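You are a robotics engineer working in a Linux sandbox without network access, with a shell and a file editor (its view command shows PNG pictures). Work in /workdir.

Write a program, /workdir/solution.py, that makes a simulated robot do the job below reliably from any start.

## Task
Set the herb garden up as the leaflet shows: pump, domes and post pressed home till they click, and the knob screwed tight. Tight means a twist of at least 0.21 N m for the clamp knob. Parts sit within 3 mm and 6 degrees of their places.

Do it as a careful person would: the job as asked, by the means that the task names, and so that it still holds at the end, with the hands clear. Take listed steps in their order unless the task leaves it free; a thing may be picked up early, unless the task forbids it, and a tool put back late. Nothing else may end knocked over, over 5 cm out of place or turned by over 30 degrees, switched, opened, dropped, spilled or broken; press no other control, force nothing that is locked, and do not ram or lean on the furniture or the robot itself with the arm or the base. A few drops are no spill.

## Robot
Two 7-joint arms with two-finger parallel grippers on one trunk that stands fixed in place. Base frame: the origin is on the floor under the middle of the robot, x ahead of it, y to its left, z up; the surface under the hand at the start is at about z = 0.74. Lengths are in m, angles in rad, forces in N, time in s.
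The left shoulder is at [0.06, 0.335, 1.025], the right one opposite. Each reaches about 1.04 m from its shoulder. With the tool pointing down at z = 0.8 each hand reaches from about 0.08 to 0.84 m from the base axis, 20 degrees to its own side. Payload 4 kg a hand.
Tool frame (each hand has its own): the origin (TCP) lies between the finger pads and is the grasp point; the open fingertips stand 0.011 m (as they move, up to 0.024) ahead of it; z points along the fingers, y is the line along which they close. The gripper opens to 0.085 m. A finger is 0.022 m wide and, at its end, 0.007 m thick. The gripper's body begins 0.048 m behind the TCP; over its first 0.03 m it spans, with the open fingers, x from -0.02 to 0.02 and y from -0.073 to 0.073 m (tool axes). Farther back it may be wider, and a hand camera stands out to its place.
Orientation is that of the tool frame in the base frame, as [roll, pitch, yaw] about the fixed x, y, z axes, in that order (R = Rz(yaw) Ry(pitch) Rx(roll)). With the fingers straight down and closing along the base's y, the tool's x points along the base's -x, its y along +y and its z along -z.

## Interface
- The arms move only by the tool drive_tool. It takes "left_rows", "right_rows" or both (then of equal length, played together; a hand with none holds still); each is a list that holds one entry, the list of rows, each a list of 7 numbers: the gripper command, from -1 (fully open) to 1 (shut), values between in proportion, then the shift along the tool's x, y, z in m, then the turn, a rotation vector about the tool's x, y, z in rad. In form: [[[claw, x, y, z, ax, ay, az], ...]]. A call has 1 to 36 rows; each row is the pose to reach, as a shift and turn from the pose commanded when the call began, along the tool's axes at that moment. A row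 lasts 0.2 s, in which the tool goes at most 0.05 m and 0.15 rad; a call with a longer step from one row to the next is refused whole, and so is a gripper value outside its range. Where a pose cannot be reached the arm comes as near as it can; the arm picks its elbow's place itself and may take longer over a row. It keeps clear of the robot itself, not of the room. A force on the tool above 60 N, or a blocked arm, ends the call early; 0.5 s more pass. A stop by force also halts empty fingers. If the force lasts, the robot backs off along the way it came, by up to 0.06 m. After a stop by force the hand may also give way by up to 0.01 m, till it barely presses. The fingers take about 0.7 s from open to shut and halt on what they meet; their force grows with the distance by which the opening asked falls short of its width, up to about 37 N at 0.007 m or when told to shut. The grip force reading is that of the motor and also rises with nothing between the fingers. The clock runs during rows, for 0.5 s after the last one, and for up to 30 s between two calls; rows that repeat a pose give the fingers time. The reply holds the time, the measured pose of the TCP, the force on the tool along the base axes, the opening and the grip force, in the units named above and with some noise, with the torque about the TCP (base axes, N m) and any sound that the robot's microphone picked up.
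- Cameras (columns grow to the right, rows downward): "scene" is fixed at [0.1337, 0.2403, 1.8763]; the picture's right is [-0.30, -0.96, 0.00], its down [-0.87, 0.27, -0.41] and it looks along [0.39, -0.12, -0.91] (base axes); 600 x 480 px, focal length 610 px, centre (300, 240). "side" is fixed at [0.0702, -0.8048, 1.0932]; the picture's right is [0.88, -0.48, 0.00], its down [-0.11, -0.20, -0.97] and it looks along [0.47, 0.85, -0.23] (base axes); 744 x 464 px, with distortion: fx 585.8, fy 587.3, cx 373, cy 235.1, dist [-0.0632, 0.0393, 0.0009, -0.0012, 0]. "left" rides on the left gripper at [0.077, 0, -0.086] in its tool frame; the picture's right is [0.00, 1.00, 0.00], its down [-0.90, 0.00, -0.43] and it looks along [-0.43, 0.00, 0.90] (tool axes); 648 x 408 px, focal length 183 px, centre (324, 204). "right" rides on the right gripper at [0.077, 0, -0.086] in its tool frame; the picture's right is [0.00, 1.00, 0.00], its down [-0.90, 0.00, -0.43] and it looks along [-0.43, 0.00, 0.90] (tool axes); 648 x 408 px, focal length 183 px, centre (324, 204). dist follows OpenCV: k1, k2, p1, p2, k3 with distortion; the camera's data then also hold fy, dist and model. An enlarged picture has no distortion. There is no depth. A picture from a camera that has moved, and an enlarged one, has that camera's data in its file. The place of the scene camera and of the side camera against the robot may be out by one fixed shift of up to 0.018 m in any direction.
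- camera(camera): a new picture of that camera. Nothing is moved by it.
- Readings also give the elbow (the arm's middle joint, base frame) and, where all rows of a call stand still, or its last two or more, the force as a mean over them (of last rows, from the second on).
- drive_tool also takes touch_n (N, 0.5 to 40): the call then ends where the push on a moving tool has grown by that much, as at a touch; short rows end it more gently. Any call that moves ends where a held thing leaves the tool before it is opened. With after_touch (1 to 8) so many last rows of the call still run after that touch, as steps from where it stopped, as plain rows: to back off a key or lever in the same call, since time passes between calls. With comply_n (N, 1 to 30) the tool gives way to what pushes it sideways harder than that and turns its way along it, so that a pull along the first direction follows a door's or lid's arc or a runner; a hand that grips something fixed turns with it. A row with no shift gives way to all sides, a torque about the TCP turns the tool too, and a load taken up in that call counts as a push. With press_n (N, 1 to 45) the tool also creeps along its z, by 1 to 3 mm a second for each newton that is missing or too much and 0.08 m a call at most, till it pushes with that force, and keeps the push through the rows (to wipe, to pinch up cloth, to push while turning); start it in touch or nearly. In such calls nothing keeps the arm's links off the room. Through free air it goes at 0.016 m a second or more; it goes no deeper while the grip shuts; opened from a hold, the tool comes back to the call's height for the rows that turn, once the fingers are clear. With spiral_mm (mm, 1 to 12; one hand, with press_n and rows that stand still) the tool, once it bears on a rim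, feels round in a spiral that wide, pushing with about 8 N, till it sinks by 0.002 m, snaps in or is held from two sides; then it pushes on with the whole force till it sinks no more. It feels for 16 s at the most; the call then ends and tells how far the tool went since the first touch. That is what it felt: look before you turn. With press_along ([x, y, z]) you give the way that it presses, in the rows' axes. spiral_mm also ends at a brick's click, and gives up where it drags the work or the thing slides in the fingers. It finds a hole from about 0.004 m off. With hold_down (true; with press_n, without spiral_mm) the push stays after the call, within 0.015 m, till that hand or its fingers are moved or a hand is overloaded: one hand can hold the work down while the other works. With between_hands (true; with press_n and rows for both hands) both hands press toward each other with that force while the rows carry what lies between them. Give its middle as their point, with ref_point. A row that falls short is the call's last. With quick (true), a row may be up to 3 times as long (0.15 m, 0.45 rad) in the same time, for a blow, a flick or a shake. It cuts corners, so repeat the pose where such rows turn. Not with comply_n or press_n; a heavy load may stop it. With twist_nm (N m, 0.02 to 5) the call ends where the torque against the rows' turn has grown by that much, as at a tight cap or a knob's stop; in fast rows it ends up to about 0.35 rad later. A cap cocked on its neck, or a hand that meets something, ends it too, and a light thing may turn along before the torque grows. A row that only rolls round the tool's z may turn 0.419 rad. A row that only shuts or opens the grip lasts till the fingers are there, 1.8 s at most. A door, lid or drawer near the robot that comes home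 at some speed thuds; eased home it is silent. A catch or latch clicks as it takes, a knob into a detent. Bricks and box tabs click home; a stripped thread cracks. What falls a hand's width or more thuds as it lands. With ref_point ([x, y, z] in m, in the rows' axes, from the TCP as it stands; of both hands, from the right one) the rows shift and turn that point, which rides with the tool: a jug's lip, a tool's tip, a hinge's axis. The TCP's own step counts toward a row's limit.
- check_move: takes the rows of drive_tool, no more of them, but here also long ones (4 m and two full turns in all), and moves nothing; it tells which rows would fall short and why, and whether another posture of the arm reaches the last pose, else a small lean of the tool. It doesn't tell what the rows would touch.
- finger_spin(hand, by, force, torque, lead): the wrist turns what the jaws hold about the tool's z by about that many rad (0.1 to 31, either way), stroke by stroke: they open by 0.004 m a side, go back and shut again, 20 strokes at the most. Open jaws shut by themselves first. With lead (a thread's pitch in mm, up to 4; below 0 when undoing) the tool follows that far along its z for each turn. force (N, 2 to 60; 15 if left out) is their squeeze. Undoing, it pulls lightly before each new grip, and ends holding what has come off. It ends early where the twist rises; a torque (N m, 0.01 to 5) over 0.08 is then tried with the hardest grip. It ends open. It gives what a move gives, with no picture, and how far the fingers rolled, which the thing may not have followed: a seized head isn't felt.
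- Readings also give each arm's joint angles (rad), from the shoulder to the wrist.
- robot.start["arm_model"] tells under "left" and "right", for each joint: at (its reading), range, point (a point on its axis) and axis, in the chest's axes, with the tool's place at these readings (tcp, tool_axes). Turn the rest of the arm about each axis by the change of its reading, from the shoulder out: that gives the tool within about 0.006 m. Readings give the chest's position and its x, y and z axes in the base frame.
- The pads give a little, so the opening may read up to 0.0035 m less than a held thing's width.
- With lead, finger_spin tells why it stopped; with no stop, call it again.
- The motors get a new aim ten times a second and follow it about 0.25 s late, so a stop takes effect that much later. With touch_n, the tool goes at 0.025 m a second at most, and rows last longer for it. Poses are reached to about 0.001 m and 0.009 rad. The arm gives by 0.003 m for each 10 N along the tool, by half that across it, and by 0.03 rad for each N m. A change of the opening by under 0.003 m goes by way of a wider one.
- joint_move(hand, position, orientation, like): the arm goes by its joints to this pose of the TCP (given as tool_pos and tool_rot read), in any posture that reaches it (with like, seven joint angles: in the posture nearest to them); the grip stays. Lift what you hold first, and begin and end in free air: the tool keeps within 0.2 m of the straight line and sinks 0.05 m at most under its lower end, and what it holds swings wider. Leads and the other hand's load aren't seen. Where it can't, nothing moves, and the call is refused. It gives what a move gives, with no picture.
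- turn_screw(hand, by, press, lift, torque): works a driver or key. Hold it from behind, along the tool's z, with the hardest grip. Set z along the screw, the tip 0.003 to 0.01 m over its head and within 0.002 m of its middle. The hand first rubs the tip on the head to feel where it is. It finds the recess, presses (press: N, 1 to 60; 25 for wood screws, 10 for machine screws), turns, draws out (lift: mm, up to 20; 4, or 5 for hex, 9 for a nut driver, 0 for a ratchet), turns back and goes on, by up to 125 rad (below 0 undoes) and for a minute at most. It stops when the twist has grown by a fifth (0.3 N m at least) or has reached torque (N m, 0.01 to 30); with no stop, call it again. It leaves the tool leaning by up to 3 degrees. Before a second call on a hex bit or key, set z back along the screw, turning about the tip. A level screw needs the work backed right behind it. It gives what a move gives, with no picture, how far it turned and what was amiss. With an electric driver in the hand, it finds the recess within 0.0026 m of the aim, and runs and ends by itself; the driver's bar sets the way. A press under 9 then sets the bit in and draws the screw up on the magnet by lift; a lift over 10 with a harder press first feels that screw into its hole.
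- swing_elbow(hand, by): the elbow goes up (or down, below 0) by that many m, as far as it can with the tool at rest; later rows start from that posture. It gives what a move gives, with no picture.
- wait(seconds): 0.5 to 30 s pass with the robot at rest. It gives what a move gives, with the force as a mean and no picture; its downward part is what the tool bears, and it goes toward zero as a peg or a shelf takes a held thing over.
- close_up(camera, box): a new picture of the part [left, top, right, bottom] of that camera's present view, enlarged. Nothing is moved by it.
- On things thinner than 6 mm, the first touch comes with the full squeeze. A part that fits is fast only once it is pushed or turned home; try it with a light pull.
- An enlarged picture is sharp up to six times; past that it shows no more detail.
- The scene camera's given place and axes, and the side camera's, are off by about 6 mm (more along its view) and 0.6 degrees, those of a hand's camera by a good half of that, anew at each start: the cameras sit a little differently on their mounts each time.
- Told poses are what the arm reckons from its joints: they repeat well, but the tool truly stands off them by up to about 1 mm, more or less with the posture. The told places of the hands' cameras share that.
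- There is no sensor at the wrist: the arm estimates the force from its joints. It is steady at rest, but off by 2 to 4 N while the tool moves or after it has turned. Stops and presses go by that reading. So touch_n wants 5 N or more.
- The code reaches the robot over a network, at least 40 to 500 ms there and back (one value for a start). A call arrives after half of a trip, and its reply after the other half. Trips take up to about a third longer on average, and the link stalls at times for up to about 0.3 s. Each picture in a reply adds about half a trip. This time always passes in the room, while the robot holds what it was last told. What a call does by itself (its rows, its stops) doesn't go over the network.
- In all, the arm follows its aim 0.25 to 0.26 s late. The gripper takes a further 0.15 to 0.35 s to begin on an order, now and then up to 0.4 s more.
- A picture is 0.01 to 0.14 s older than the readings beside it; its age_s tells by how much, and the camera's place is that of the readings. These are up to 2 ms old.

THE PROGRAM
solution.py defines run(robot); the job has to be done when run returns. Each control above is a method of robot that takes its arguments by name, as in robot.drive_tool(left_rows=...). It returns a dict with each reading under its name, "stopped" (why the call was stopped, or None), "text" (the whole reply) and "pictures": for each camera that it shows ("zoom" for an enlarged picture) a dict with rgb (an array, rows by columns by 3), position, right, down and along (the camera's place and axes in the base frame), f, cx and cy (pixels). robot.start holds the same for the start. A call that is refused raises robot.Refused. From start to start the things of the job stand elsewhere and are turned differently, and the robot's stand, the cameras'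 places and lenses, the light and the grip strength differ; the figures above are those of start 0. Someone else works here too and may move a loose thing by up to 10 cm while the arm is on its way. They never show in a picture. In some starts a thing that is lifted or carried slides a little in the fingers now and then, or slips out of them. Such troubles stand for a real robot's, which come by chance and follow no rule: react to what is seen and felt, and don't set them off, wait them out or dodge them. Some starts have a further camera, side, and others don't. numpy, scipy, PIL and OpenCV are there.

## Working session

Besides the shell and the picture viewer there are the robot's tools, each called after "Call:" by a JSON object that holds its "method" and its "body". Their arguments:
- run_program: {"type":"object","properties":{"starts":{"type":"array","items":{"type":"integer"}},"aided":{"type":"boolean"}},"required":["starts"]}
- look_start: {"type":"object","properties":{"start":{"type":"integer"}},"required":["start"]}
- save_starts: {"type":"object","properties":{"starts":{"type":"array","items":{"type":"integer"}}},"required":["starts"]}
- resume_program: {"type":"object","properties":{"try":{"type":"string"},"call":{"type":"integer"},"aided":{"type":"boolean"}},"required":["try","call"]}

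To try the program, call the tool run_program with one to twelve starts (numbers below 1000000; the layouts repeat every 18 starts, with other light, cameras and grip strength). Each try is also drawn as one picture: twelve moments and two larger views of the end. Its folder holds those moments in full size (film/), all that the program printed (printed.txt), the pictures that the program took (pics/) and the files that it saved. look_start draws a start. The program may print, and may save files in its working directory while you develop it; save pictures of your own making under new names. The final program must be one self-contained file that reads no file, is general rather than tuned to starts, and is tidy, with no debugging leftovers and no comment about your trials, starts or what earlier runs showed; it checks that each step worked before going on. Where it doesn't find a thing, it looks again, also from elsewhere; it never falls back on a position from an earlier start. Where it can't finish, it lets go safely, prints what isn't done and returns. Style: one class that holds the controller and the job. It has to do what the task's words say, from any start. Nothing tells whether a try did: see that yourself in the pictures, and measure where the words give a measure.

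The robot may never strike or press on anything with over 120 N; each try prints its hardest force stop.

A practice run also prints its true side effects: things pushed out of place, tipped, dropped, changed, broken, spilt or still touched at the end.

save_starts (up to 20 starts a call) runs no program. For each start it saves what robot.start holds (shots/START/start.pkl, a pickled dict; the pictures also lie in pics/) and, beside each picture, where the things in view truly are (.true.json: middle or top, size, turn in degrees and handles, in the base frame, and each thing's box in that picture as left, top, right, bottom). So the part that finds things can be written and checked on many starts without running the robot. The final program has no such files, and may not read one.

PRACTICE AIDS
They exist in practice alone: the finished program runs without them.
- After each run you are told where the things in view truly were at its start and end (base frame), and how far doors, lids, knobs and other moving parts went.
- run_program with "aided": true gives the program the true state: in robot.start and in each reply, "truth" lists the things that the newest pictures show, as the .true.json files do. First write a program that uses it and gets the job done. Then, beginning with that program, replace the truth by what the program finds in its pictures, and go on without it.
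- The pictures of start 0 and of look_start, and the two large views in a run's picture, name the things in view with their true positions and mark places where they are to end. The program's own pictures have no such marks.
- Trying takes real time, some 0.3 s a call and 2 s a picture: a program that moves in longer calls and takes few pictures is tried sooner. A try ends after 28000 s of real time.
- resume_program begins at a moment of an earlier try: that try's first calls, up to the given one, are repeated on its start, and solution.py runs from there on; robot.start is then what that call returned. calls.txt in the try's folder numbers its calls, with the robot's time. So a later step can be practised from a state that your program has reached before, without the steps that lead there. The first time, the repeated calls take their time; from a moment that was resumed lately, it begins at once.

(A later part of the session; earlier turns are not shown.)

```bash
cd /workdir && cat src/45_plan.py && sed -n 1,270p src/50_robot.py
```

```text
# ---------------------------------------------------------------- planning

def excess(values, easy, limit):
    """A cost that is 0 up to the easy value, 1 at the limit and infinite beyond it."""
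    share = np.maximum((values - easy) / (limit - easy), 0)
    return np.where(share > 1, np.inf, share ** 2)


def strain(hand, tools):
    """How hard each tool pose is for the arm with its elbow up; infinite where it is out of reach."""
    tools = np.reshape(tools, (-1, 4, 4))
    arm = tools[:, :3, 3] - WRIST_TO_TCP * tools[:, :3, 2] - SHOULDERS[hand]
    length, azimuth = norm(arm, axis=1), np.arctan2(arm[:, 1], arm[:, 0])
    droop = np.arccos(np.clip((FOREARM ** 2 + length ** 2 - UPPER_ARM ** 2) / (2 * FOREARM * length), -1, 1))
    slope = np.arcsin(arm[:, 2] / length) - droop
    forearm = np.c_[np.cos(slope) * np.cos(azimuth), np.cos(slope) * np.sin(azimuth), np.sin(slope)]
    x, y, z = np.einsum("ni,nij->jn", forearm, tools[:, :3, :3])
    bend, roll = np.arccos(np.clip(z, -1, 1)), np.abs(np.arctan2(y, x))
    return (2 * excess(length, 0.67, 0.727) + excess(length, 0.34, 0.27) + excess(roll, 0.8, 2.4)
            + excess(bend, 1.7, 1.95) + excess(bend, 0.5, 0.2))


def hand_balls(opening, load=None):
    """The hand, and the part that it holds, as balls (x, y, z, radius) in the tool's axes."""
    points = [gripper(opening).corners, gripper(opening).points]
    if load:
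        outline = load.part.kind.body.points
        points.append(carry(load.hold, outline[::len(outline) // 150 + 1]))
    return np.vstack([np.pad(np.vstack(points), ((0, 0), (0, 1))), HAND_BALLS])


def clearances(balls, tools, obstacles):
    """For each tool pose, the balls' clearance from the table and then from each obstacle."""
    tools = np.reshape(tools, (-1, 4, 4))
    centres = balls[:, :3] @ tools[:, :3, :3].transpose(0, 2, 1) + tools[:, None, :3, 3]
    radii = np.broadcast_to(balls[:, 3], centres.shape[:2])
    result = [np.minimum((centres[..., 2] - radii).min(axis=1) - TABLE, AMPLE)]
    for body, frame in obstacles:
        near = np.abs(carry(inv(frame), centres) - body.middle) - body.half < (radii + AMPLE)[..., None]
        near = near.all(axis=-1)
        gaps = np.full(near.shape, AMPLE)
        if near.any():
            gaps[near] = distance_to(body, frame, centres[near]) - radii[near]
        result.append(gaps.min(axis=1, initial=AMPLE))
    return np.array(result).T


def effort(hand, tools, opening, obstacles, lift):
    """The cost of working at each tool pose and of coming down to it from the height of lift."""
    costs = (strain(hand, tools) + strain(hand, raised(tools, lift))) / 2
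    able = np.isfinite(costs)
    gaps = clearances(hand_balls(opening), tools[able], obstacles)
    costs[able] += np.where(gaps[:, 0] < MM, np.inf, 2 * excess(gaps[:, 1:], 12 * MM, 0.5 * MM).sum(axis=1))
    return costs


def grasps(kind, frame, grip):
    """The tool poses that take a part by that grip, and a cost that grows with the fingers' lean."""
    if grip.axis is None:
        headings = np.arange(ROUND) * 2 * np.pi / ROUND
        if abs(frame[2, 2]) < 0.9:
            headings = np.arctan2(frame[1, 2], frame[0, 2]) + np.array([0, np.pi])
    else:
        x, y, z = frame[:3, grip.axis]
        headings = np.arctan2(x, -y) + np.array([0, np.pi] if abs(z) < 0.25 else [])
    tools, costs = [], []
    for heading, tilt in product(headings, np.radians([-25, -12, 0, 12, 25, 37, 50, 65])):
        tool = tool_pose(carry(frame, grip.point), heading, tilt)
        sine, _, cosine = tool[:3, :3].T @ frame[:3, 2] * (1, 1, -1)
        lean = np.arctan2(abs(sine), cosine)
        aside = np.clip(11 * MM - (grip.below - 4 * MM * cosine) / (abs(sine) + 1e-6), 0, 6 * MM)
        depth = np.clip((grip.below - (11 * MM - aside) * abs(sine)) / max(cosine, 0.1), 2 * MM, 14 * MM)
        tool = tool @ pose((aside * np.sign(sine), 0, depth - fingertip(grip.width)))
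        balls = hand_balls(grip.width + WIDER_TO_LEAVE)
        if lean <= grip.lean and clearances(balls[balls[:, 2] < -0.04], tool, [(kind.body, frame)])[0, 1] > 2 * MM:
            tools.append(tool)
            costs.append(grip.cost + lean ** 2 * 24 * MM / grip.below)
    return np.reshape(tools, (-1, 4, 4)), np.array(costs)


def best_transfer(part, targets, obstacles, lift, surcharges=0.0):
    """The cheapest hand, grasp and target with which to bring a part to one of the target poses."""
    options, best = [], None
    for grip in part.kind.grips:
        tools, own = grasps(part.kind, part.frame, grip)
        for hand in SIDES:
            costs = own + effort(hand, tools, grip.width + WIDER_TO_TAKE, obstacles, HOVER)
            options += [(cost, hand, grip, tool) for cost, tool in zip(costs, tools) if np.isfinite(cost)]
    for cost, hand, grip, tool in sorted(options, key=lambda option: option[0]):
        if best and cost >= best.cost:
            break
        hold = inv(tool) @ part.frame
        costs = cost + surcharges + effort(hand, targets @ inv(hold), grip.width + WIDER_TO_LEAVE, obstacles, lift)
        if costs.min() < (best.cost if best else np.inf):
            best = Record(part=part, hand=hand, grip=grip, hold=hold, target=targets[costs.argmin()], cost=costs.min())
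    return best


def turned(frame, count):
    """A pose and its copies, turned evenly about its own z axis."""
    return np.array([frame @ upright((0, 0, 0), 2 * np.pi * k / count) for k in range(count)])


def route(hand, start, goal, balls, obstacles, step):
    """Tool poses from start to goal, round the shoulder and over the obstacles; None if there is no way."""
    shoulder = SHOULDERS[hand] * (1, 1, 0)

    def encode(tool):
        x, y, z = tool[:3, 3] - shoulder
        azimuth, heading = np.arctan2(y, x), heading_of(tool)
        lean = turn_of(inv(tool_pose((0, 0, 0), heading)) @ tool)
        return np.array([np.hypot(x, y), azimuth, z, wrap(heading - azimuth), *lean])

    def decode(state):
        radius, azimuth, z, heading = state[:4]
        position = shoulder + (radius * np.cos(azimuth), radius * np.sin(azimuth), z)
        return tool_pose(position, azimuth + heading) @ pose(turn=state[4:])

    def aloft(state, height, lean):
        state = np.r_[state[:2], max(height, state[2]), state[3], lean * state[4:]]
        while state[0] > 0.45 and np.isinf(strain(hand, decode(state))[0]):
            state[0] -= 0.01
        return state

    def leg(first, second):
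        turn = abs(second[1] + second[3] - first[1] - first[3]) + norm(second[4:] - first[4:])
        length = norm((second - first)[:3] * (1, max(first[0], second[0]), 1))
        count = int(max(length / step, turn / 0.13) + 0.999)
        return [decode(first + (second - first) * k / count) for k in range(1, count + 1)]

    first, last = encode(start), encode(goal)
    wanted = 0.8 * clearances(balls, [start, goal], obstacles).min(axis=0)
    best, least_lack = None, 10 * MM
    for height, lean in product(np.arange(max(first[2], last[2]), 1.3, 0.03), (1, 0)):
        states = [first, aloft(first, height, lean), aloft(last, height, lean), last]
        tools = [tool for pair in zip(states, states[1:]) for tool in leg(*pair)] + [goal]
        lack = np.max(wanted - clearances(balls, tools, obstacles).min(axis=0))
        if lack < least_lack and np.isfinite(strain(hand, tools[2:])).all():
            best, least_lack = tools, lack
            if lack <= MM:
                break
    return best


# ---------------------------------------------------------------- the controller and the job

class Gardener:
    """Drives the arms and builds the garden. A setback is raised as a RuntimeError and tried again."""

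    def __init__(self, robot):
        self.robot = robot
        self.reading = robot.start
        self.openings = dict.fromkeys(SIDES, 0.0)
        self.slack = dict.fromkeys(SIDES, np.eye(4))        # from each tool to the pose that it was told
        self.mounts = dict.fromkeys([*SIDES, "scene"], np.eye(4))
        self.calibrated = False
        self.things = []            # what stands on the table, each with its kind and its frame
        self.load = None            # the transfer whose part is in the fingers
        self.clicked = False
        first, *self.to_do = leaflet_steps()
        self.built = [first]
        self.kinds = dict(KINDS)    # here the tank's kind grows with what is built into it
        self.tight = False

    # ------------------------------------------------------------ moving

    def tool(self, hand):
        turn = Rotation.from_euler("xyz", self.reading[f"{hand}_tool_rot"]).as_rotvec()
        return pose(self.reading[f"{hand}_tool_pos"], turn)

    def aim(self, hand):
        return self.tool(hand) @ self.slack[hand]

    def width(self, hand):
        return self.reading[f"{hand}_grip_width"]

    def miss(self, hand, goal):
        """How far the tool is from a pose, with a turn counted at a lever of 0.1 m."""
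        error = inv(self.tool(hand)) @ goal
        return max(norm(error[:3, 3]), 0.1 * norm(turn_of(error)))

    def drive(self, hand, tools, **options):
        """Takes the tool through the poses; tells why it was stopped, if it was."""
        claw = 1 - 2 * min(self.openings[hand], WIDEST) / WIDEST
        for first in range(0, len(tools), 36):
            batch = tools[first:first + 36]
            rows = np.array([(claw, *move[:3, 3], *turn_of(move)) for move in inv(self.aim(hand)) @ batch])
            self.reading = self.robot.drive_tool(**{f"{hand}_rows": [rows.round(6).tolist()]}, **options)
            arrived = self.miss(hand, batch[-1]) < 2 * MM
            self.slack[hand] = part_way(inv(self.tool(hand)) @ batch[-1], 0.7 if arrived else 0)
            self.clicked |= any(sound in str(self.reading.get("heard")) for sound in ("snap", "click"))
            if self.load and self.width(self.load.hand) < self.load.grip.width - 5 * MM:
                name, self.load = self.load.part.kind.name, None
                raise RuntimeError(f"the {name} slipped out of the fingers")
            if self.reading["stopped"]:
                return self.reading["stopped"]
            if self.miss(hand, batch[-1]) > 0.02:
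                return "out of reach"
        return None

    def grip(self, hand, opening):
        self.openings[hand] = opening
        self.drive(hand, [self.aim(hand)])
        self.drive(hand, [self.aim(hand)] * 2)

    def feel(self, hand, goal, force, step=5 * MM):
        """Goes straight and slowly toward a pose; tells whether a push of that force ended the move."""
        return bool(self.drive(hand, between(self.aim(hand), goal, step), touch_n=force))

    def shift(self, hand, goal):
        """Goes straight to a pose nearby, through free air."""
        for _ in range(2):
            stopped = self.drive(hand, between(self.aim(hand), goal, 0.015))
            if not stopped:
                return
        raise RuntimeError(f"the {hand} hand was stopped: {stopped}")

    def travel(self, hand, goal):
        """Goes to a pose by a way that clears everything, once the other hand has stood back."""
        for other in SIDES:
            if other != hand and self.miss(other, self.parking(other)) > 0.02:
                self.go(other, self.parking(other))
        self.go(hand, goal)

    def go(self, hand, goal):
        load = self.load if self.load and self.load.hand == hand else None
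        balls = hand_balls(load.grip.width if load else self.openings[hand], load)
        tools = route(hand, self.tool(hand), goal, balls, self.bodies(), 0.03 if load else 0.04)
        stopped = self.drive(hand, tools) if tools else "no free way"
        if stopped:
            raise RuntimeError(f"the {hand} hand did not get through: {stopped}")

    @staticmethod
    def parking(hand):
        return tool_pose((0.2, 0.6 * SIDES[hand], 1.1), 1.1 * SIDES[hand])

    def park(self):
        for hand in SIDES:
            if self.miss(hand, self.parking(hand)) > 0.02:
                self.go(hand, self.parking(hand))

    def straighten(self, hand):
        """Lifts the hand above everything and brings the arm to its plain posture, elbow up."""
        home = tool_pose((0.42, 0.36 * SIDES[hand], 1.12), 0)
        self.shift(hand, raised(self.tool(hand), max(1.1 - self.tool(hand)[2, 3], 0)))
        orientation = Rotation.from_matrix(home[:3, :3]).as_euler("xyz")
        self.reading = self.robot.joint_move(hand=hand, position=home[:3, 3].tolist(),
                                             orientation=orientation.tolist(), like=ELBOW_UP)

    # ------------------------------------------------------------ looking

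    def named(self, name):
        return [thing for thing in self.things if thing.kind.name == name]

    @property
    def tank(self):
        if not self.named("tank"):
            raise RuntimeError("the tank is not in sight")
        return self.named("tank")[0]

    def bodies(self, *without):
        return [(thing.kind.body, thing.frame) for thing in self.things
                if not any(thing is other for other in without)]

    def forget(self, *things):
        self.things = [thing for thing in self.things if not any(thing is other for other in things)]

    def look(self, hand, points=None, margin=15):
        """A view from the hand's camera, enlarged round the points if there are any."""
        if points is None:
            picture = self.robot.camera(camera=hand)["pictures"][hand]
        else:
            lens = self.robot.start["pictures"][hand]
            size = np.array(np.shape(lens["rgb"])[1::-1])
            local = carry(inv(self.tool(hand) @ HAND_CAMERA @ self.mounts[hand]), points)
            pixels = lens["f"] * local[:, :2] / np.maximum(local[:, 2:], MM) + (lens["cx"], lens["cy"])
            low, high = np.clip([pixels.min(axis=0) - margin, pixels.max(axis=0) + margin], 0, size)
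            half = size / 2 * max(*(high - low) / size, 1 / 6)
            middle = np.clip((low + high) / 2, half, size - half)
            window = np.rint([*(middle - half), *(middle + half)]).astype(int).tolist()
            picture = self.robot.close_up(camera=hand, box=window)["pictures"]["zoom"]
        view = make_view(picture, self.mounts[hand])
        view.tool = view.frame @ inv(HAND_CAMERA @ self.mounts[hand])
        view.covers = [(gripper(round(self.width(hand), 3)), view.tool)]
        return view

    def scene_picture(self):
        """The scene camera's picture at twice its size, pieced together, with both arms out of the way."""
        self.park()
        whole = self.robot.camera(camera="scene")["pictures"]["scene"]
        height, width = np.array(np.shape(whole["rgb"])[:2]) // 2
        rgb = cv2.resize(np.asarray(whole["rgb"], np.float32), None, fx=2, fy=2)
        for left, top in product((0, width), (0, height)):
            window = np.array([left, top, left + width, top + height]).tolist()
            tile = self.robot.close_up(camera="scene", box=window)["pictures"]["zoom"]["rgb"]
            tile = cv2.resize(np.asarray(tile, np.float32), (2 * width, 2 * height))
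            quarter = rgb[2 * top:2 * (top + height), 2 * left:2 * (left + width)]
            quarter[:] = tile * np.median((quarter + 1) / (tile + 1), axis=(0, 1))
        return {**whole, "rgb": rgb, **{key: 2 * whole[key] for key in ("f", "cx", "cy")}}

    def lookouts(self):
        """Views of the table, each with the area that it shows well: the scene, then from the hands."""
        yield make_view(self.scene_picture(), self.mounts["scene"]), WORK_AREA
        for y, (x, tilt) in product((-0.3, -0.05, 0.2, 0.5), ((0.42, 0.2), (0.66, 0.6))):
            hand = "left" if y > 0 else "right"
            self.travel(hand, tool_pose((x, y, 1.02), 0, tilt))
            yield self.look(hand), area_round((x + 0.2 * tilt, y), 0.25)

    def missing(self, names=KINDS):
        """For each kind of which some are unaccounted for, how many."""
        away = [step.kind.name for step in self.built[1:]] + ([self.load.part.kind.name] if self.load else [])
        counts = {name: KINDS[name].count - away.count(name) - len(self.named(name)) for name in names}
        return {name: count for name, count in counts.items() if count > 0}

    def check_things(self, view):
        """Measures again what the view shows well and forgets what is gone."""
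        for thing in [thing for thing in self.things if thing.kind.grips]:
            among = covered(view, self.bodies(thing))
            sharp = norm(thing.frame[:3, 3] - view.eye) / view.f < 1.8 * MM
            if sharp and colour_share(among, thing.kind, thing.frame)[1] > 0.75:
                thing.frame, score = settle(among, thing.kind, thing.frame, 12 * MM)
                if score < STILL_THERE:
                    self.forget(thing)

    def find_missing(self, view, area, names=KINDS):
        for name, count in self.missing(names).items():
            kind = self.kinds[name]
            if name == "post":
                self.find_packed_post(view, area)
                continue
            for frame, _ in search(covered(view, self.bodies()), kind, resting_poses(kind), area, count):
                self.things.append(Record(kind=kind, frame=frame))

    def find_packed_post(self, view, area):
        among = covered(view, self.bodies(*self.named("block")))
        for frame, _ in search(among, PACKED_POST, resting_poses(PACKED_POST), area):
            self.forget(*self.named("block"))
            self.things += [Record(kind=EMPTY_BLOCK, frame=frame), Record(kind=KINDS["post"], frame=frame @ IN_BLOCK)]

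    def survey(self, names=KINDS):
        """Looks from one place after another until everything is accounted for."""
        lookouts = self.lookouts()
        while self.missing(names):
            view, area = next(lookouts, (None, None))
            if view is None:
                raise RuntimeError("not found: " + ", ".join(self.missing(names)))
            self.check_things(view)
            self.find_missing(view, area, names)

    def calibrate_hand(self, hand):
        """Finds how the hand's camera sits, from its shut fingers and from three views of the tank."""
        x, y, _ = self.tank.frame[:3, 3] - SHOULDERS[hand]
        bearing = upright(SHOULDERS[hand] * (1, 1, 0), np.arctan2(y, x))
        radius = min(np.hypot(x, y) - 0.1, 0.58)
        sightings = []
        for side in (SIDES[hand], 0, -SIDES[hand]):
            self.travel(hand, bearing @ tool_pose((radius, 0.07 * side, 1.05), 1.3 * side, 0 if side else 0.6))
            view = self.look(hand, carry(self.tank.frame, TANK.corners), margin=30)
            nearby = area_round(self.tank.frame[:2, 3], 0.07)
            for frame, _ in search(view, self.tank.kind, resting_poses(self.tank.kind), nearby):
                self.tank.frame = frame
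                sightings.append((view, TANK, fit([view], TANK, frame, [0.01] * 3 + [0.015] * 3)[0], None))
        view = self.look(hand, carry(self.tool(hand), SHUT_FINGERS.corners))
        view.covers = [(KNUCKLES, view.tool)]
        seen, _ = fit([view], SHUT_FINGERS, view.tool, [0.012] * 3 + [0.006] * 3, tolerance=0.15 * MM)
        mount, tank, error = solve_mount(sightings + [(view, SHUT_FINGERS, seen, view.tool)], self.tank.frame)
        if len(sightings) < 2 or error > 0.004:
            raise RuntimeError(f"the views of the {hand} camera do not agree")
        self.mounts[hand] = mount
        self.tank.frame = upright((*tank[:2, 3], TABLE), yaw_of(tank))

    def calibrate(self):
        """Finds how all three cameras sit on their mounts, and then where everything stands."""
        self.things, self.mounts = [], dict.fromkeys(self.mounts, np.eye(4))
        for hand in SIDES:
            self.straighten(hand)
        self.survey(("leaflet", "tank"))
        for hand in SIDES:
            self.calibrate_hand(hand)
        picture = self.scene_picture()
        view, nearby = make_view(picture), area_round(self.tank.frame[:2, 3], 0.07)
        for frame, _ in search(view, self.tank.kind, resting_poses(self.tank.kind), nearby):
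            sight = pose(frame[:3, 3], turn_of(view.frame))
            seen, _ = fit([view], TANK, frame, [0.015, 0.015, 0.04] + [0.01] * 3, sight, 1.2 * MM)
            self.mounts["scene"] = solve_mount([(view, TANK, seen, self.tank.frame)])[0]
        self.things = [self.tank]
        self.find_missing(make_view(picture, self.mounts["scene"]), WORK_AREA)

    # ------------------------------------------------------------ handling parts

    def take(self, transfer):
        """Looks at the part from above and grips it; False if things have moved, so that the plan is void."""
        hand, part = transfer.hand, transfer.part
        self.openings[hand] = transfer.grip.width + WIDER_TO_TAKE
        self.travel(hand, raised(part.frame @ inv(transfer.hold), HOVER))
        view, planned = self.look(hand), part.frame
        self.check_things(view)
        if self.missing() or norm((part.frame - planned)[:3, 3]) > 6 * MM:
            self.find_missing(view, area_round(planned[:2, 3], 0.2))
            return False
        goal = part.frame @ inv(transfer.hold)
        self.shift(hand, raised(goal, HOVER - 10 * MM))
        blocked = self.feel(hand, raised(goal, 5 * MM), 12) or self.feel(hand, goal, 12, 2 * MM)
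        if not blocked:
            self.grip(hand, 0)
        if blocked or abs(self.width(hand) - transfer.grip.width) > 3.5 * MM:
            self.let_go(hand, transfer.grip.width + WIDER_TO_TAKE)
            self.forget(part)
            raise RuntimeError(f"the fingers did not get hold of the {part.kind.name}")
        return True

    def lift(self, transfer):
```

```bash
cd /workdir && sed -n 271,530p src/50_robot.py; cat devtail.py; cat dev.py; cat tools/sum.py tools/show.py tools/lg.sh tools/ed.py
```

```text
        self.load = transfer
        self.forget(transfer.part)
        self.shift(transfer.hand, raised(self.tool(transfer.hand), HOVER))

    def let_go(self, hand, opening, height=HOVER):
        self.load = None
        self.grip(hand, opening)
        self.shift(hand, raised(self.tool(hand), height))

    def measure_load(self, view):
        """Finds how the part sits in the fingers; it may have slid, or turned between the pads."""
        load = self.load
        frame = view.tool @ load.hold
        pivot = pose(carry(frame, load.grip.point), turn_of(view.tool))
        fits = [fit([view], load.part.kind.body, frame, (slide, 0.5 * MM, sink, 0.015, turn, 0.015), pivot, 0.4 * MM)
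                for slide, sink, turn in ((1.5 * MM, 0.5 * MM, 0.03), (8 * MM, 8 * MM, 0.3))]
        frame, score = fits[1] if fits[1][1] > fits[0][1] + 0.05 else fits[0]
        if score > STILL_THERE:
            load.hold = inv(view.tool) @ frame

    def spare_places(self, kind, obstacles):
        """Upright poses on the table with room all round, and a surcharge for those that one arm can't reach."""
        spots = np.array(list(product(*(np.arange(low, high, 0.03) for low, high in SPARE_AREA), [TABLE])))
        surcharges = 20 * np.maximum(norm(np.abs(spots[:, :2]) + (-0.06, 0.335), axis=1) - 0.6, 0)
        yaws = 1 if kind.symmetry == ROUND else 12
        places = np.vstack([turned(pose(spot), yaws) for spot in spots])
        balls = np.pad(kind.body.points[::len(kind.body.points) // 80 + 1], ((0, 0), (0, 1)), constant_values=0.015)
        room = clearances(balls, places, obstacles)[:, 1:].min(axis=1, initial=AMPLE)
        surcharges = np.repeat(surcharges, yaws) + 2 * excess(room, AMPLE, 0)
        best = [i for i in np.argsort(surcharges)[:10 * yaws] if np.isfinite(surcharges[i])]
        if not best:
            raise RuntimeError(f"there is no room to set the {kind.name} down")
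        return np.vstack([turned(places[i], 12 // yaws) for i in best]), np.repeat(surcharges[best], 12 // yaws)

    def move_aside(self, part, keep_free=()):
        """Stands a part on a free place from which it is easy to take."""
        obstacles = self.bodies(part)
        places, surcharges = self.spare_places(part.kind, obstacles + list(keep_free))
        transfer = best_transfer(part, places, obstacles, HOVER, surcharges)
        if not transfer:
            raise RuntimeError(f"no hand can get at the {part.kind.name}")
        if self.take(transfer):
            self.lift(transfer)
            self.set_down(transfer.target)

    def set_down(self, place=None):
        """Stands the held part on the table, on the given place or on the handiest free one."""
        load, hand = self.load, self.load.hand
        if place is None:
            places, surcharges = self.spare_places(load.part.kind, self.bodies())
            costs = effort(hand, places @ inv(load.hold), load.grip.width + WIDER_TO_LEAVE, self.bodies(), HOVER)
            place = places[np.argmin(costs + surcharges)]
        self.travel(hand, raised(place @ inv(load.hold), HOVER))
        self.measure_load(self.look(hand, carry(self.tool(hand) @ load.hold, load.part.kind.body.corners)))
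        goal = place @ inv(load.hold)
        self.shift(hand, raised(goal, 20 * MM))
        self.feel(hand, raised(goal, -6 * MM), 7, 2 * MM)
        load.part.frame = place
        self.things.append(load.part)
        self.let_go(hand, load.grip.width + WIDER_TO_TAKE)

    # ------------------------------------------------------------ the tank

    def within_reach(self, hand, frame, points):
        """Whether upright fingers easily get to the points of a tank that stands at that pose."""
        wrists = carry(frame, points) + WRIST_TO_TCP * UP
        return norm(wrists - SHOULDERS[hand], axis=1).max() < 0.715

    def plan_pull(self, hand, points):
        """The shortest slide of the tank that brings the points within reach, and the parts in its way."""
        tank, options = self.tank, []
        others = [(thing, carry(thing.frame, thing.kind.body.points[::5])) for thing in self.things if thing is not tank]
        for angle in np.radians(np.arange(90, 271, 10)):
            way = [shifted(tank.frame, length * np.array([np.cos(angle), np.sin(angle), 0]))
                   for length in np.arange(0, 0.3, 0.01)]
            count = next((k + 2 for k, frame in enumerate(way) if self.within_reach(hand, frame, points)), 0)
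            in_way = []
            for thing, outline in others if count else ():
                gaps = [distance_to(TANK, frame, outline).min() for frame in way[:count]]
                if min(gaps) < min(12 * MM, gaps[0] - 2 * MM):
                    in_way.append(thing)
            if count and all(thing.kind.grips for thing in in_way):
                cost = 0.01 * count + sum(0.05 + thing.kind.body.radius for thing in in_way)
                options.append((cost + 0.01 * abs(angle - np.pi), way[:count], in_way))
        if not options:
            raise RuntimeError("the tank can't be brought within reach")
        return min(options, key=lambda option: option[0])[1:]

    def pull_tank(self, hand, points):
        """One move toward having the tank within reach: clears a part out of its way, or slides it nearer."""
        tank = self.tank
        way, in_way = self.plan_pull(hand, points)
        if in_way:
            self.move_aside(in_way[0], [(TANK, frame) for frame in way[::-2]])
            return
        transfer = best_transfer(tank, np.array(way[-1:]), self.bodies(tank), HOVER)
        if not transfer:
            raise RuntimeError("no hand can get at the tank")
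        if self.take(transfer):
            hand = transfer.hand
            self.feel(hand, shifted(self.tool(hand), (way[-1] - way[0])[:3, 3]), 30)
            tank.frame = shifted(tank.frame, (self.tool(hand) @ transfer.hold - tank.frame)[:3, 3] * (1, 1, 0))
            self.let_go(hand, transfer.grip.width + WIDER_TO_TAKE)
            self.check_things(self.look(hand))

    # ------------------------------------------------------------ seating parts

    def viewpoint(self, step, seat):
        """A tool pose above and beside the seat from which the camera sees past the held part to it."""
        load, tank = self.load, self.tank.frame
        rim = carry(tank @ step.host.seat, step.host.kind.body.points)
        rim = rim[distance_to(step.kind.body, tank @ seat, rim) < 8 * MM]
        above = raised(tank @ seat @ inv(load.hold), step.lift)
        offsets = np.vstack([ring(radius, 0, count=12) for radius in (20, 45, 75)])
        tools = np.array([shifted(above, offset) for offset in offsets])
        gaps = clearances(hand_balls(load.grip.width, load), tools, self.bodies()).min(axis=1)
        costs = 0.1 * strain(load.hand, tools) + 0.1 * excess(gaps, 12 * MM, 5 * MM) + 4 * norm(offsets, axis=1)
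        for k, tool in enumerate(tools):
            seen, eye = rim, (tool @ HAND_CAMERA)[:3, 3]
            for cover in [(step.kind.body, tool @ load.hold), (gripper(load.grip.width), tool)] + self.bodies():
                seen = seen[~hidden(*cover, seen, eye)]
            costs[k] -= len(seen) / len(rim)
        return (tools[costs.argmin()] if np.isfinite(costs.min()) else above), rim

    def measure_seat(self, view, step):
        """The tank's pose as the step's seat has it: the part that bears the seat has some play."""
        tank, host = self.tank, step.host
        tank.frame, score = settle(covered(view, self.bodies(tank)), tank.kind, tank.frame, 8 * MM, whole=False)
        if score < STILL_THERE:
            self.forget(tank)
            raise RuntimeError("the tank is not where it was")
        if host.host is None:
            return tank.frame
        rest = [(other.kind.body, tank.frame @ other.seat) for other in self.built if other is not host]
        play = {"deck": (1.5 * MM, 1.5 * MM, 0, 0, 0, 0.01), "basket": (2 * MM, 2 * MM, 0, 0, 0, 0),
                "post": (1.5 * MM, 1.5 * MM, 0, 0, 0, 0)}[host.kind.name]
        frame, score = fit([covered(view, rest)], host.kind.body, tank.frame @ host.seat, play)
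        return frame @ inv(host.seat) if score > STILL_THERE else tank.frame

    def push_home(self, step, goal):
        """Lowers the held part, feels round if it catches on a rim, and presses it; True once it is home."""
        def caught():
            return not self.clicked and (self.tool(hand) - goal)[2, 3] > min(step.entry / 3, 6 * MM)

        hand, self.clicked = self.load.hand, False
        if not self.feel(hand, raised(goal, step.entry), 8, 3 * MM):
            self.feel(hand, raised(goal, -6 * MM), 7, 1.5 * MM)
        if step.kind.body.radius < 0.06 and caught():
            down = -self.aim(hand)[2, :3]
            self.drive(hand, [self.aim(hand)] * 2, press_n=9, spiral_mm=4, press_along=down.tolist())
        for k in range(1, 15):      # a long part would lever the hand round if it were slid: it is lifted between tries
            if step.kind.body.radius > 0.06 and caught():
                beside = shifted(goal, 0.75 * MM * k ** 0.5 * np.array([np.cos(2.4 * k), np.sin(2.4 * k), 0]))
                lifted = raised(self.tool(hand), 3 * MM)
                above = raised(beside, (lifted - goal)[2, 3])
                self.drive(hand, [lifted, lifted, above])
                self.feel(hand, raised(beside, -6 * MM), 10 if step.kind.clicks else 7, 1.5 * MM)
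        for force in (14, 22, 30):
            if step.kind.clicks and not self.clicked and not caught():
                self.feel(hand, raised(self.tool(hand), -(6 + 0.4 * force) * MM), force, 2 * MM)
        return self.clicked if step.kind.clicks else not caught()

    def seat_load(self, step):
        """Brings the held part to its seat, with fresh measurements for each try, and leaves it there."""
        load, hand = self.load, self.load.hand
        seat = inv(self.tank.frame) @ load.target
        seat = max(turned(step.seat, step.kind.symmetry), key=lambda copy: np.sum(copy[:3, :3] * seat[:3, :3]))
        for _ in range(3):
            tool, rim = self.viewpoint(step, seat)
            self.travel(hand, tool)
            view = self.look(hand, np.vstack([rim, carry(tool @ load.hold, step.kind.body.corners)]), margin=30)
            self.measure_load(view)
            target = self.measure_seat(covered(view, [(step.kind.body, view.tool @ load.hold)]), step) @ seat
            goal = target @ inv(load.hold)
            self.shift(hand, raised(goal, step.lift))
            if self.push_home(step, goal):
                self.let_go(hand, load.grip.width + WIDER_TO_LEAVE, max(step.lift, 0.04))
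                return target
            self.shift(hand, raised(goal, step.lift))
        raise RuntimeError(f"the {step.kind.name} does not go onto its seat")

    def check_seated(self, hand, step, target):
        view = self.look(hand, carry(target, step.kind.body.corners), margin=25)
        spread = (1.5 * MM, 1.5 * MM, 6 * MM, 0.08, 0.08, 0.02)
        frame, score = fit([covered(view, self.bodies())], step.kind.body, target, spread)

    def note_built(self, step):
        self.to_do = [other for other in self.to_do if other is not step]
        self.built.append(step)
        closed = any(other.kind.name == "deck" for other in self.built)
        body = joined([(other.kind.body, other.seat @ HANGING if other.kind.name == "hood" else other.seat) for other in self.built])
        self.tank.kind = self.kinds["tank"] = kind_of("tank", body, grips=KINDS["tank"].grips[:1 if closed else None])

    def advance(self):
        """One move toward the leaflet's next step: on the tank, on the part's way, or the step itself."""
        self.survey()
        name, tank = self.to_do[0].kind.name, self.tank
        if name in UPRIGHT_WORK:
            carried, points = UPRIGHT_WORK[name]
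            hand = "left" if self.named(carried)[0].frame[1, 3] > 0 else "right"
            if not self.within_reach(hand, tank.frame, points):
                self.pull_tank(hand, points)
                return
        step = min((step for step in self.to_do if step.kind.name == name), key=lambda s: (tank.frame @ s.seat)[1, 3])
        part = min(self.named(name), key=lambda thing: thing.frame[1, 3])
        transfer = best_transfer(part, turned(tank.frame @ step.seat, part.kind.symmetry), self.bodies(part), step.lift)
        if not transfer:
            self.move_aside(part)
        elif self.take(transfer):
            self.lift(transfer)
            self.check_seated(transfer.hand, step, self.seat_load(step))
            self.note_built(step)

    def tighten(self):
        """Spins the knob down its stud until the twist is well above what the leaflet asks."""
        step = self.built[-1]
        knob, grip = self.tank.frame @ step.seat, step.kind.grips[0]
        hand = min(SIDES, key=lambda side: norm(knob[:3, 3] - SHOULDERS[side]))
        x, y, _ = knob[:3, 3] - SHOULDERS[hand]
        grasp = inv(knob) @ tool_pose(knob[:3, 3] + fingertip(grip.width) * UP, np.arctan2(y, x))
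        self.openings[hand] = grip.width + WIDER_TO_TAKE
        self.travel(hand, raised(knob @ grasp, 0.035))
        view = self.look(hand, carry(knob, KNOB.corners), margin=30)
        knob, score = settle(view, step.kind, knob, 6 * MM)
        if score < STILL_THERE:
            raise RuntimeError("the knob is not on its stud")
        for _ in range(7):
            self.feel(hand, knob @ grasp, 12)
            self.reading = self.robot.finger_spin(hand=hand, by=25, force=20, torque=TWIST, lead=1.0)
            if "torque" in (self.reading["stopped"] or ""):
                self.tight = True
                break
        self.let_go(hand, self.openings[hand], 0.03)

    # ------------------------------------------------------------ the job

    def run(self):
        self.calibrate()
        for _ in range(60):
            try:
                if self.load:
                    self.set_down()
                if self.to_do:
                    self.advance()
                elif not self.tight:
                    self.tighten()
            except (RuntimeError, self.robot.Refused) as setback:
                print("Setback:", setback)
                self.setbacks = getattr(self, 'setbacks', 0) + 1
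                if self.setbacks > 12 or "not found" in str(setback):
                    break
        self.park()


def run(robot):
    Gardener(robot).run()


# ======================= dev logging =======================
import sys, time, functools, pickle
np.set_printoptions(precision=3, suppress=True, linewidth=200)
_G = {'truth': [], 'n': 0, 'pics': {}}
def _p(f): return '[%.1f %.1f %.1f|y%.1f l%.1f]' % (*(f[:3, 3] / MM), np.degrees(yaw_of(f)), np.degrees(lean_of(f)))
def _d(f): return '(%.1f %.1f %.1f|%.1f %.1f %.1f)' % (*(f[:3, 3] / MM), *np.degrees(turn_of(f)))
def _true(name, body, f):
    if name == 'tank': body = TANK
    c = carry(f, body.middle); L = [t for t in _G['truth'] if t['name'].split()[-1] == name]
    if not L: return ''
    t = min(L, key=lambda t: norm(c - t['centre'])); e = (c - t['centre']) / MM; k = KINDS[name].symmetry if name in KINDS else 4
    return ' ERR(%.1f %.1f %.1f%s tilt%s)' % (*e, ' y%.1f' % np.degrees(wrap((yaw_of(f) - np.radians(t['yaw'])) * k) / k) if k < ROUND else '', t['tilt'])
class _R:
    def __init__(s, r): s._r = r; s.start = r.start; s.Refused = r.Refused
    def __getattr__(s, n):
        def f(**kw):
            r = getattr(s._r, n)(**kw); _G['n'] += 1
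            if r.get('pictures'): _G['truth'] = r.get('truth', []); _G['pic'] = _G['n']; g = _G['g']; _G['pics'][_G['n']] = dict(truth=_G['truth'], camera=kw['camera'], mounts=dict(g.mounts), things=[(t.kind.name, t.frame) for t in g.things], widths={h: g.width(h) for h in SIDES}, hold=g.load and g.load.hold, built=[(b.kind.name, b.seat) for b in g.built])
            if 'time' in r: _G['t'] = r['time']
            if n not in ('camera', 'close_up'):
                h = kw.get('hand') or [k[:-5] for k in kw if k.endswith('_rows')][0]
                x = [l.replace('the force on the tool changed by as much as was asked', 'TOUCH').split('; the commanded')[0][:250] for l in r['text'].split('\n') if not l.startswith(('left_', 'right_', 'time', 'chest')) and 'joints allow' not in l]
                print('      #%d t%.1f %s %s' % (_G['n'], r['time'], h[0], n[:5]), len(kw.get(h + '_rows', [[]])[0]), kw.get('touch_n', 'SPIRAL' if 'spiral_mm' in kw else ''), r[h + '_tool_pos'], 'F', r[h + '_contact_force'], 'w', r[h + '_grip_width'], 'q', np.round(r[h + '_joint angles'], 1), *x)
            return r
        return f
def _wrap(name, before=None, after=None):
    fn = getattr(Gardener, name)
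    def g(self, *a, **k):
        c = before(self, *a) if before else None
        r = fn(self, *a, **k)
        if after: after(self, r, c, *a)
        return r
    setattr(Gardener, name, g)
_names = {id(v): k for k, v in list(globals().items()) if isinstance(v, Record) and hasattr(v, 'solids')}
_fit, _settle, _search, _bt, _sm = fit, settle, search, best_transfer, solve_mount
def fit(views, body, frame, *a, **k):
    r = _fit(views, body, frame, *a, **k); n = _names.get(id(body), 'tank').lower()
    if not _G.get('quiet'): print('   fit', n, 'pic', _G.get('pic'), '%.2f' % r[1], _d(inv(frame) @ r[0]), _true(n, body, r[0]))
    return r
def settle(view, kind, frame, *a, **k):
    q = _G.get('quiet'); _G['quiet'] = 1; r = _settle(view, kind, frame, *a, **k); _G['quiet'] = q
    if not q: print('   settle', kind.name, 'pic', _G.get('pic'), '%.2f' % r[1], 'col %.2f %.2f' % colour_share(view, kind, r[0]), _d(inv(frame) @ r[0]), _true(kind.name, kind.body, r[0]))
    return r
def search(view, kind, *a, **k):
    t = time.process_time(); _G['quiet'] = 1; r = _search(view, kind, *a, **k); _G['quiet'] = 0
    print('   search', kind.name, 'pic', _G.get('pic'), *['%.2f%s' % (s, _p(f)) for f, s in r], '%.1fs' % (time.process_time() - t)); return r
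def best_transfer(part, *a):
    t = time.process_time(); r = _bt(part, *a)
    if r:
        g = part.frame @ inv(r.hold); e = r.target @ inv(r.hold)
        print('  PLAN', part.kind.name, _p(part.frame), r.hand, 'grip', r.grip.point / MM, 'head %.0f>%.0f tilt %.0f>%.0f' % tuple(np.degrees([heading_of(g), heading_of(e), np.arcsin(g[2, 0]), np.arcsin(e[2, 0])])), 'to', _p(r.target), 'cost %.1f %.1fs' % (r.cost, time.process_time() - t), '#%d' % _G['n'])
    else: print('  PLAN', part.kind.name, _p(part.frame), 'NONE')
    return r
def solve_mount(*a):
    r = _sm(*a); print('  MOUNT', _d(r[0]), 'err %.2f' % (r[2] * 1000)); return r
_wrap('push_home', None, lambda s, r, c, step, goal, *a: print('  PUSH', step.kind.name, r, 'click', s.clicked, 'off', _d(inv(goal @ s.load.hold) @ s.tool(s.load.hand) @ s.load.hold), '#%d t%.0f' % (_G['n'], _G['t'])))
_wrap('take', None, lambda s, r, c, t: print('  TAKE', r, 'w %.1f' % (s.width(t.hand) / MM)))
def _scene(s, r, c):
    if s.calibrated or s.mounts['scene'][0, 3]:
        print('  TRUTH', s.missing(), *[(t['name'].split()[-1], t['centre'], t['tilt'], t['foot_top_z'][0]) for t in _G['truth'] if t['name'].split()[-1] in s.missing() or t['tilt'] > 4 and 'leaf' not in t['name']])
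_wrap('scene_picture', None, _scene)
def run(robot):
    out = sys.stdout; sys.stdout = open('log.txt', 'w', buffering=1)
    g = _G['g'] = Gardener(_R(robot))
    try: g.run()
    finally: pickle.dump(_G['pics'], open('dev.pkl', 'wb')); print('END left', [s.kind.name for s in g.to_do], 'tight', g.tight, 'cpu %.0f' % time.process_time()); sys.stdout = out
import os; os.environ["OPENBLAS_NUM_THREADS"]="1"; os.environ["OMP_NUM_THREADS"]="1"
import glob,json,os,sys
from PIL import Image
for _f in sorted(glob.glob('/workdir/src/*.py')): exec(compile(open(_f).read(),_f,'exec'))
np.set_printoptions(precision=4,suppress=True,linewidth=170)
CAMF=np.eye(4); CAMF[:3,3]=[0.0768,0,-0.0865]; CAMF[:3,:3]=Rotation.from_matrix(np.array([[0,1,0],[-0.90283,0,-0.43],[-0.43,0,0.90283]]).T).as_matrix()
def pic(f):
    p=json.load(open(f[:-4]+'.json')); p['rgb']=np.array(Image.open(f).convert('RGB')); return p
def draw(view,items,k=2,crop=False,gamma=1):
    im=cv2.resize((255*(view.rgb/255)**gamma).astype(np.uint8),None,fx=k,fy=k,interpolation=cv2.INTER_CUBIC); A=[]
    for (body,fr),c in zip(items,[(255,0,0),(0,255,255),(255,255,0),(255,0,255)]*9):
        P,_=visible_edges(view,body,fr)
        for u in (project(view,carry(fr,P))+0.5)*k-0.5: cv2.circle(im,(int(u[0]*16),int(u[1]*16)),12,c,-1,cv2.LINE_AA,4); A.append(u)
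    if crop and A:
        lo=np.maximum(np.min(A,0)-30,0).astype(int); hi=(np.max(A,0)+30).astype(int); im=im[lo[1]:hi[1],lo[0]:hi[0]]
    return im
def sheet(ims,out,cols=3,size=(640,400),labels=None):
    rows=(len(ims)+cols-1)//cols; M=np.zeros((rows*size[1],cols*size[0],3),np.uint8)
    for i,im in enumerate(ims):
        s=min(size[0]/im.shape[1],size[1]/im.shape[0]); im=cv2.resize(im,(int(im.shape[1]*s),int(im.shape[0]*s)),interpolation=cv2.INTER_AREA if s<1 else cv2.INTER_CUBIC)
        y,x=(i//cols)*size[1],(i%cols)*size[0]; M[y:y+im.shape[0],x:x+im.shape[1]]=im
        if labels: cv2.putText(M,str(labels[i]),(x+3,y+14),0,0.5,(255,0,255),1,cv2.LINE_AA)
    Image.fromarray(M).save(out)
def backp(view,uv,fr=np.eye(4),axis=2,val=0):
    "pixel -> point (mm) on plane axis=val (mm) of frame fr"
    e=carry(inv(fr),view.eye); d=fr[:3,:3].T@view.frame[:3,:3]@np.r_[(np.array(uv)-view.centre)/view.f,1]
    return ((e+d*(val*MM-e[axis])/d[axis])/MM).round(2)
def rect(view,fr,a0,a1,b0,b1,val,axis=2,ppm=8,grid=5,stretch=True):
    "rectified picture of a plane of frame fr with mm ticks"
    a=np.arange(a0,a1,1/ppm); b=np.arange(b1,b0,-1/ppm); A,B=np.meshgrid(a,b); L=[A,B]; L.insert(axis,np.full_like(A,val))
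    im=sample(view.rgb,project(view,carry(fr,np.stack(L,-1)*MM)))
    if stretch: lo,hi=np.percentile(im,[1,99]); im=np.clip((im-lo)/(hi-lo),0,1)**stretch*255
    im=np.ascontiguousarray(im.astype(np.uint8))
    for x in range(int(np.ceil(a0/grid))*grid,int(a1),grid):
        u=int(round((x-a0)*ppm)); cv2.putText(im,str(x),(u-8,im.shape[0]-4),0,0.35,(255,0,255),1,cv2.LINE_AA)
        for y in range(int(np.ceil(b0/grid))*grid,int(b1),grid):
            v=int(round((b1-y)*ppm)); cv2.drawMarker(im,(u,v),(255,0,0),0,3); cv2.putText(im,str(y),(0,v+4),0,0.35,(255,0,255),1)
    return im
def peaks(view,fr,p0,p1,thr=0.02,w=2):
    "edge positions (mm) along a line in frame fr"
    p0=np.array(p0,float);p1=np.array(p1,float); n=int(norm(p1-p0)*10); ax=np.argmax(abs(p1-p0))
    P=p0+(p1-p0)*np.linspace(0,1,n+1)[:,None]; uv=project(view,carry(fr,P*MM)); d=uv[-1]-uv[0]; ppm=norm(d)/n; d/=norm(d)
    c=np.mean([sample(view.rgb,(uv+k*d[::-1]*(1,-1))[None]) for k in range(-w,w+1)],0)[0]; s=max(0.7/ppm,1)
    lv=ndimage.gaussian_filter1d(c,4*s,axis=0); g=ndimage.gaussian_filter1d(c,s,axis=0,order=1)*2.5*np.hypot(s,1.1/ppm)
    m=norm(tones_of(lv+.01*g)-tones_of(lv),axis=-1)*100
    return ' '.join('%.1f(%.2f)'%(P[i,ax],m[i]) for i in range(2,n-1) if m[i]>thr and m[i]==m[max(0,i-4):i+5].max())
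def mosaic(files):
    P=[pic(f) for f in files]; p=dict(P[0]); p['rgb']=np.vstack([np.hstack([P[0]['rgb'],P[1]['rgb']]),np.hstack([P[2]['rgb'],P[3]['rgb']])]); return p
OFFS={'tank':.018,'hood':.030}
def true_things(T):
    out=[]
    for t in T:
        n=t['name'].split()[-1]; f=upright([*t['centre'][:2],t['foot_top_z'][0]],np.radians(t['yaw']))@pose((0,-OFFS.get(n,0),0)); out.append((n,f))
    return out
def scene_of(s):
    if s<=10: return mosaic(sorted(glob.glob(f'runs/010_start{s}/pics/*zoom.png'))[4:]), json.load(open(f'runs/010_start{s}/truth.json'))
    P=[pic(f) for f in sorted(glob.glob(f'runs/011_start{s}/pics/*zoom.png'))[2:6]]; p=dict(P[0]); im=np.zeros((952,1190,3),np.uint8)
    for q in P:
        x,y=int(round(p['cx']-q['cx'])),int(round(p['cy']-q['cy'])); im[y:y+480,x:x+600]=q['rgb']
    p['rgb']=im; return p, json.load(open(f'runs/011_start{s}/truth.json'))
def pics_of(run):
    calls=[int(l.split()[0]) for l in open(f'{run}/calls.txt') if l.split() and l.split()[-1] in('camera','close_up')]
    files=sorted([f for f in glob.glob(f'{run}/pics/*.png') if not os.path.basename(f).startswith('000_')],key=lambda f:int(os.path.basename(f).split('_')[0]))
    assert len(calls)==len(files),(len(calls),len(files))
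    return dict(zip(calls,files))
import pickle
class Run:
    def __init__(s,name): s.d='runs/'+name; s.files=pics_of(s.d); s.info=pickle.load(open(s.d+'/dev.pkl','rb')); s.mounts=s.info[max(s.info)]['mounts']
    def view(s,c):
        i=s.info[c]; h=i['camera']; v=make_view(pic(s.files[c]),s.mounts[h]); v.cam=h
        if h in SIDES: v.tool=v.frame@inv(HAND_CAMERA@s.mounts[h]); v.covers=[(gripper(round(i['widths'][h],3)),v.tool)]
        return v
    def true(s,c,name): return [f for n,f in true_things(s.info[c]['truth']) if n==name]
import sys,re,glob
for r in sorted(glob.glob(f'/workdir/runs/{sys.argv[1]}*'),key=lambda r:int(r.split('start')[1])):
    print('==',r.split('/')[-1]); out=[]; t0=p0=None; last=''; n=0; sp=0
    for l in open(r+'/log.txt'):
        l=l.strip()
        if l.startswith('#'):
            last=l; n+=' 7 [' in l or ' 10 [' in l; sp+='SPIRAL' in l
            if 'limit' in l or 'reach' in l or 'blocked' in l: out.append('\n  '+re.sub(r' q \[[^]]*\]','',l)[:220]+'\n')
        m=re.match(r'#(\d+) t([\d.]+).*?(\[.*?\])',last)
        if l.startswith('TAKE'): t0=float(m[2]); p0=eval(m[3]); n=sp=0; out+=['moved?'] if 'False' in l else []
        if l.startswith('PUSH'): w=l.split(); out.append(w[1]+('' if w[2]=='True' else '-FAIL#'+m[1])+(f'*{n}' if n>1 else '')+'@'*sp); n=sp=0
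        if l.startswith('PLAN tank'): out.append('pull')
        if l.startswith('PLAN') and 'NONE' in l: out.append('none:'+l.split()[1])
        if l.startswith('Setback'):
            x=' dt %.1f d %s'%(float(m[2])-t0,[round((a-b)*1000) for a,b in zip(eval(m[3]),p0)]) if 'slipped' in l else ''
            out.append(f'\n  #{m[1]} {l[9:]}{x}')
        if l.startswith(('TRUTH','FALLEN')): out.append(l.replace("'",'').replace(', ',',')[:260]+'\n')
        if l.startswith(('END','Not done')): out.append(l[:150])
    print(' ',*out)
"usage: show.py run cols call..."
import sys; sys.path.insert(0,'/workdir')
from dev import *
run=glob.glob(f'runs/{sys.argv[1]}*')[0] if not os.path.isdir('runs/'+sys.argv[1]) else 'runs/'+sys.argv[1]
P=pics_of(run); cs=[int(a) for a in sys.argv[3:]]; cols=int(sys.argv[2])
sheet([pic(P[c])['rgb'] for c in cs],'v/s.png',cols,(648,408) if cols<3 else (500,315),cs)
#!/bin/sh
# lg.sh run from to
awk -v a=$2 -v b=$3 '{if (match($0,/^      #[0-9]+/)) n=substr($0,8,RLENGTH-7)+0} n>=a && n<=b' /workdir/runs/$1/log.txt | sed -e 's/ q \[[^]]*\]//; s/^ *//; s/, /,/g; s/stopped in row/stop/; s/ ([a-z]* hand)//; s/ drive//' | cut -c1-${4:-170}
class F:
    def __init__(s,p): s.p='/workdir/'+p; s.s=open(s.p).read()
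    def __enter__(s): return s
    def __exit__(s,t,*a):
        if t is None: open(s.p,'w').write(s.s)
    def rep(s,a,b):
        assert s.s.count(a)==1,(s.s.count(a),a); s.s=s.s.replace(a,b)
    def span(s,a,b,new):
        i=s.s.index(a); j=s.s.index(b,i) if b else len(s.s); s.s=s.s[:i]+new+s.s[j:]
```

```bash
cd /workdir; ls runs | tr '\n' ' '; for r in 014 015 016 017; do grep -H -c "slipped" runs/${r}_*/log.txt | grep -v ":0"; done
```

```text
002_start0 003_start4 004_start4 004_start7 004_start8 005_start7 006_start7 007_start7 008_start7 009_start7 010_start0 010_start1 010_start10 010_start11 010_start2 010_start3 010_start4 010_start5 010_start6 010_start7 010_start8 010_start9 011_start11 011_start12 011_start13 011_start14 011_start15 011_start16 011_start17 011_start7 012_start4 013_start4 014_start4 015_start4 016_start0 016_start2 017_start1 017_start2 017_start3 017_start5 017_start6 017_start7 017_start8 017_start9 runs/016_start0/log.txt:1
runs/016_start2/log.txt:3
runs/017_start5/log.txt:1
runs/017_start6/log.txt:1
runs/017_start8/log.txt:2
```

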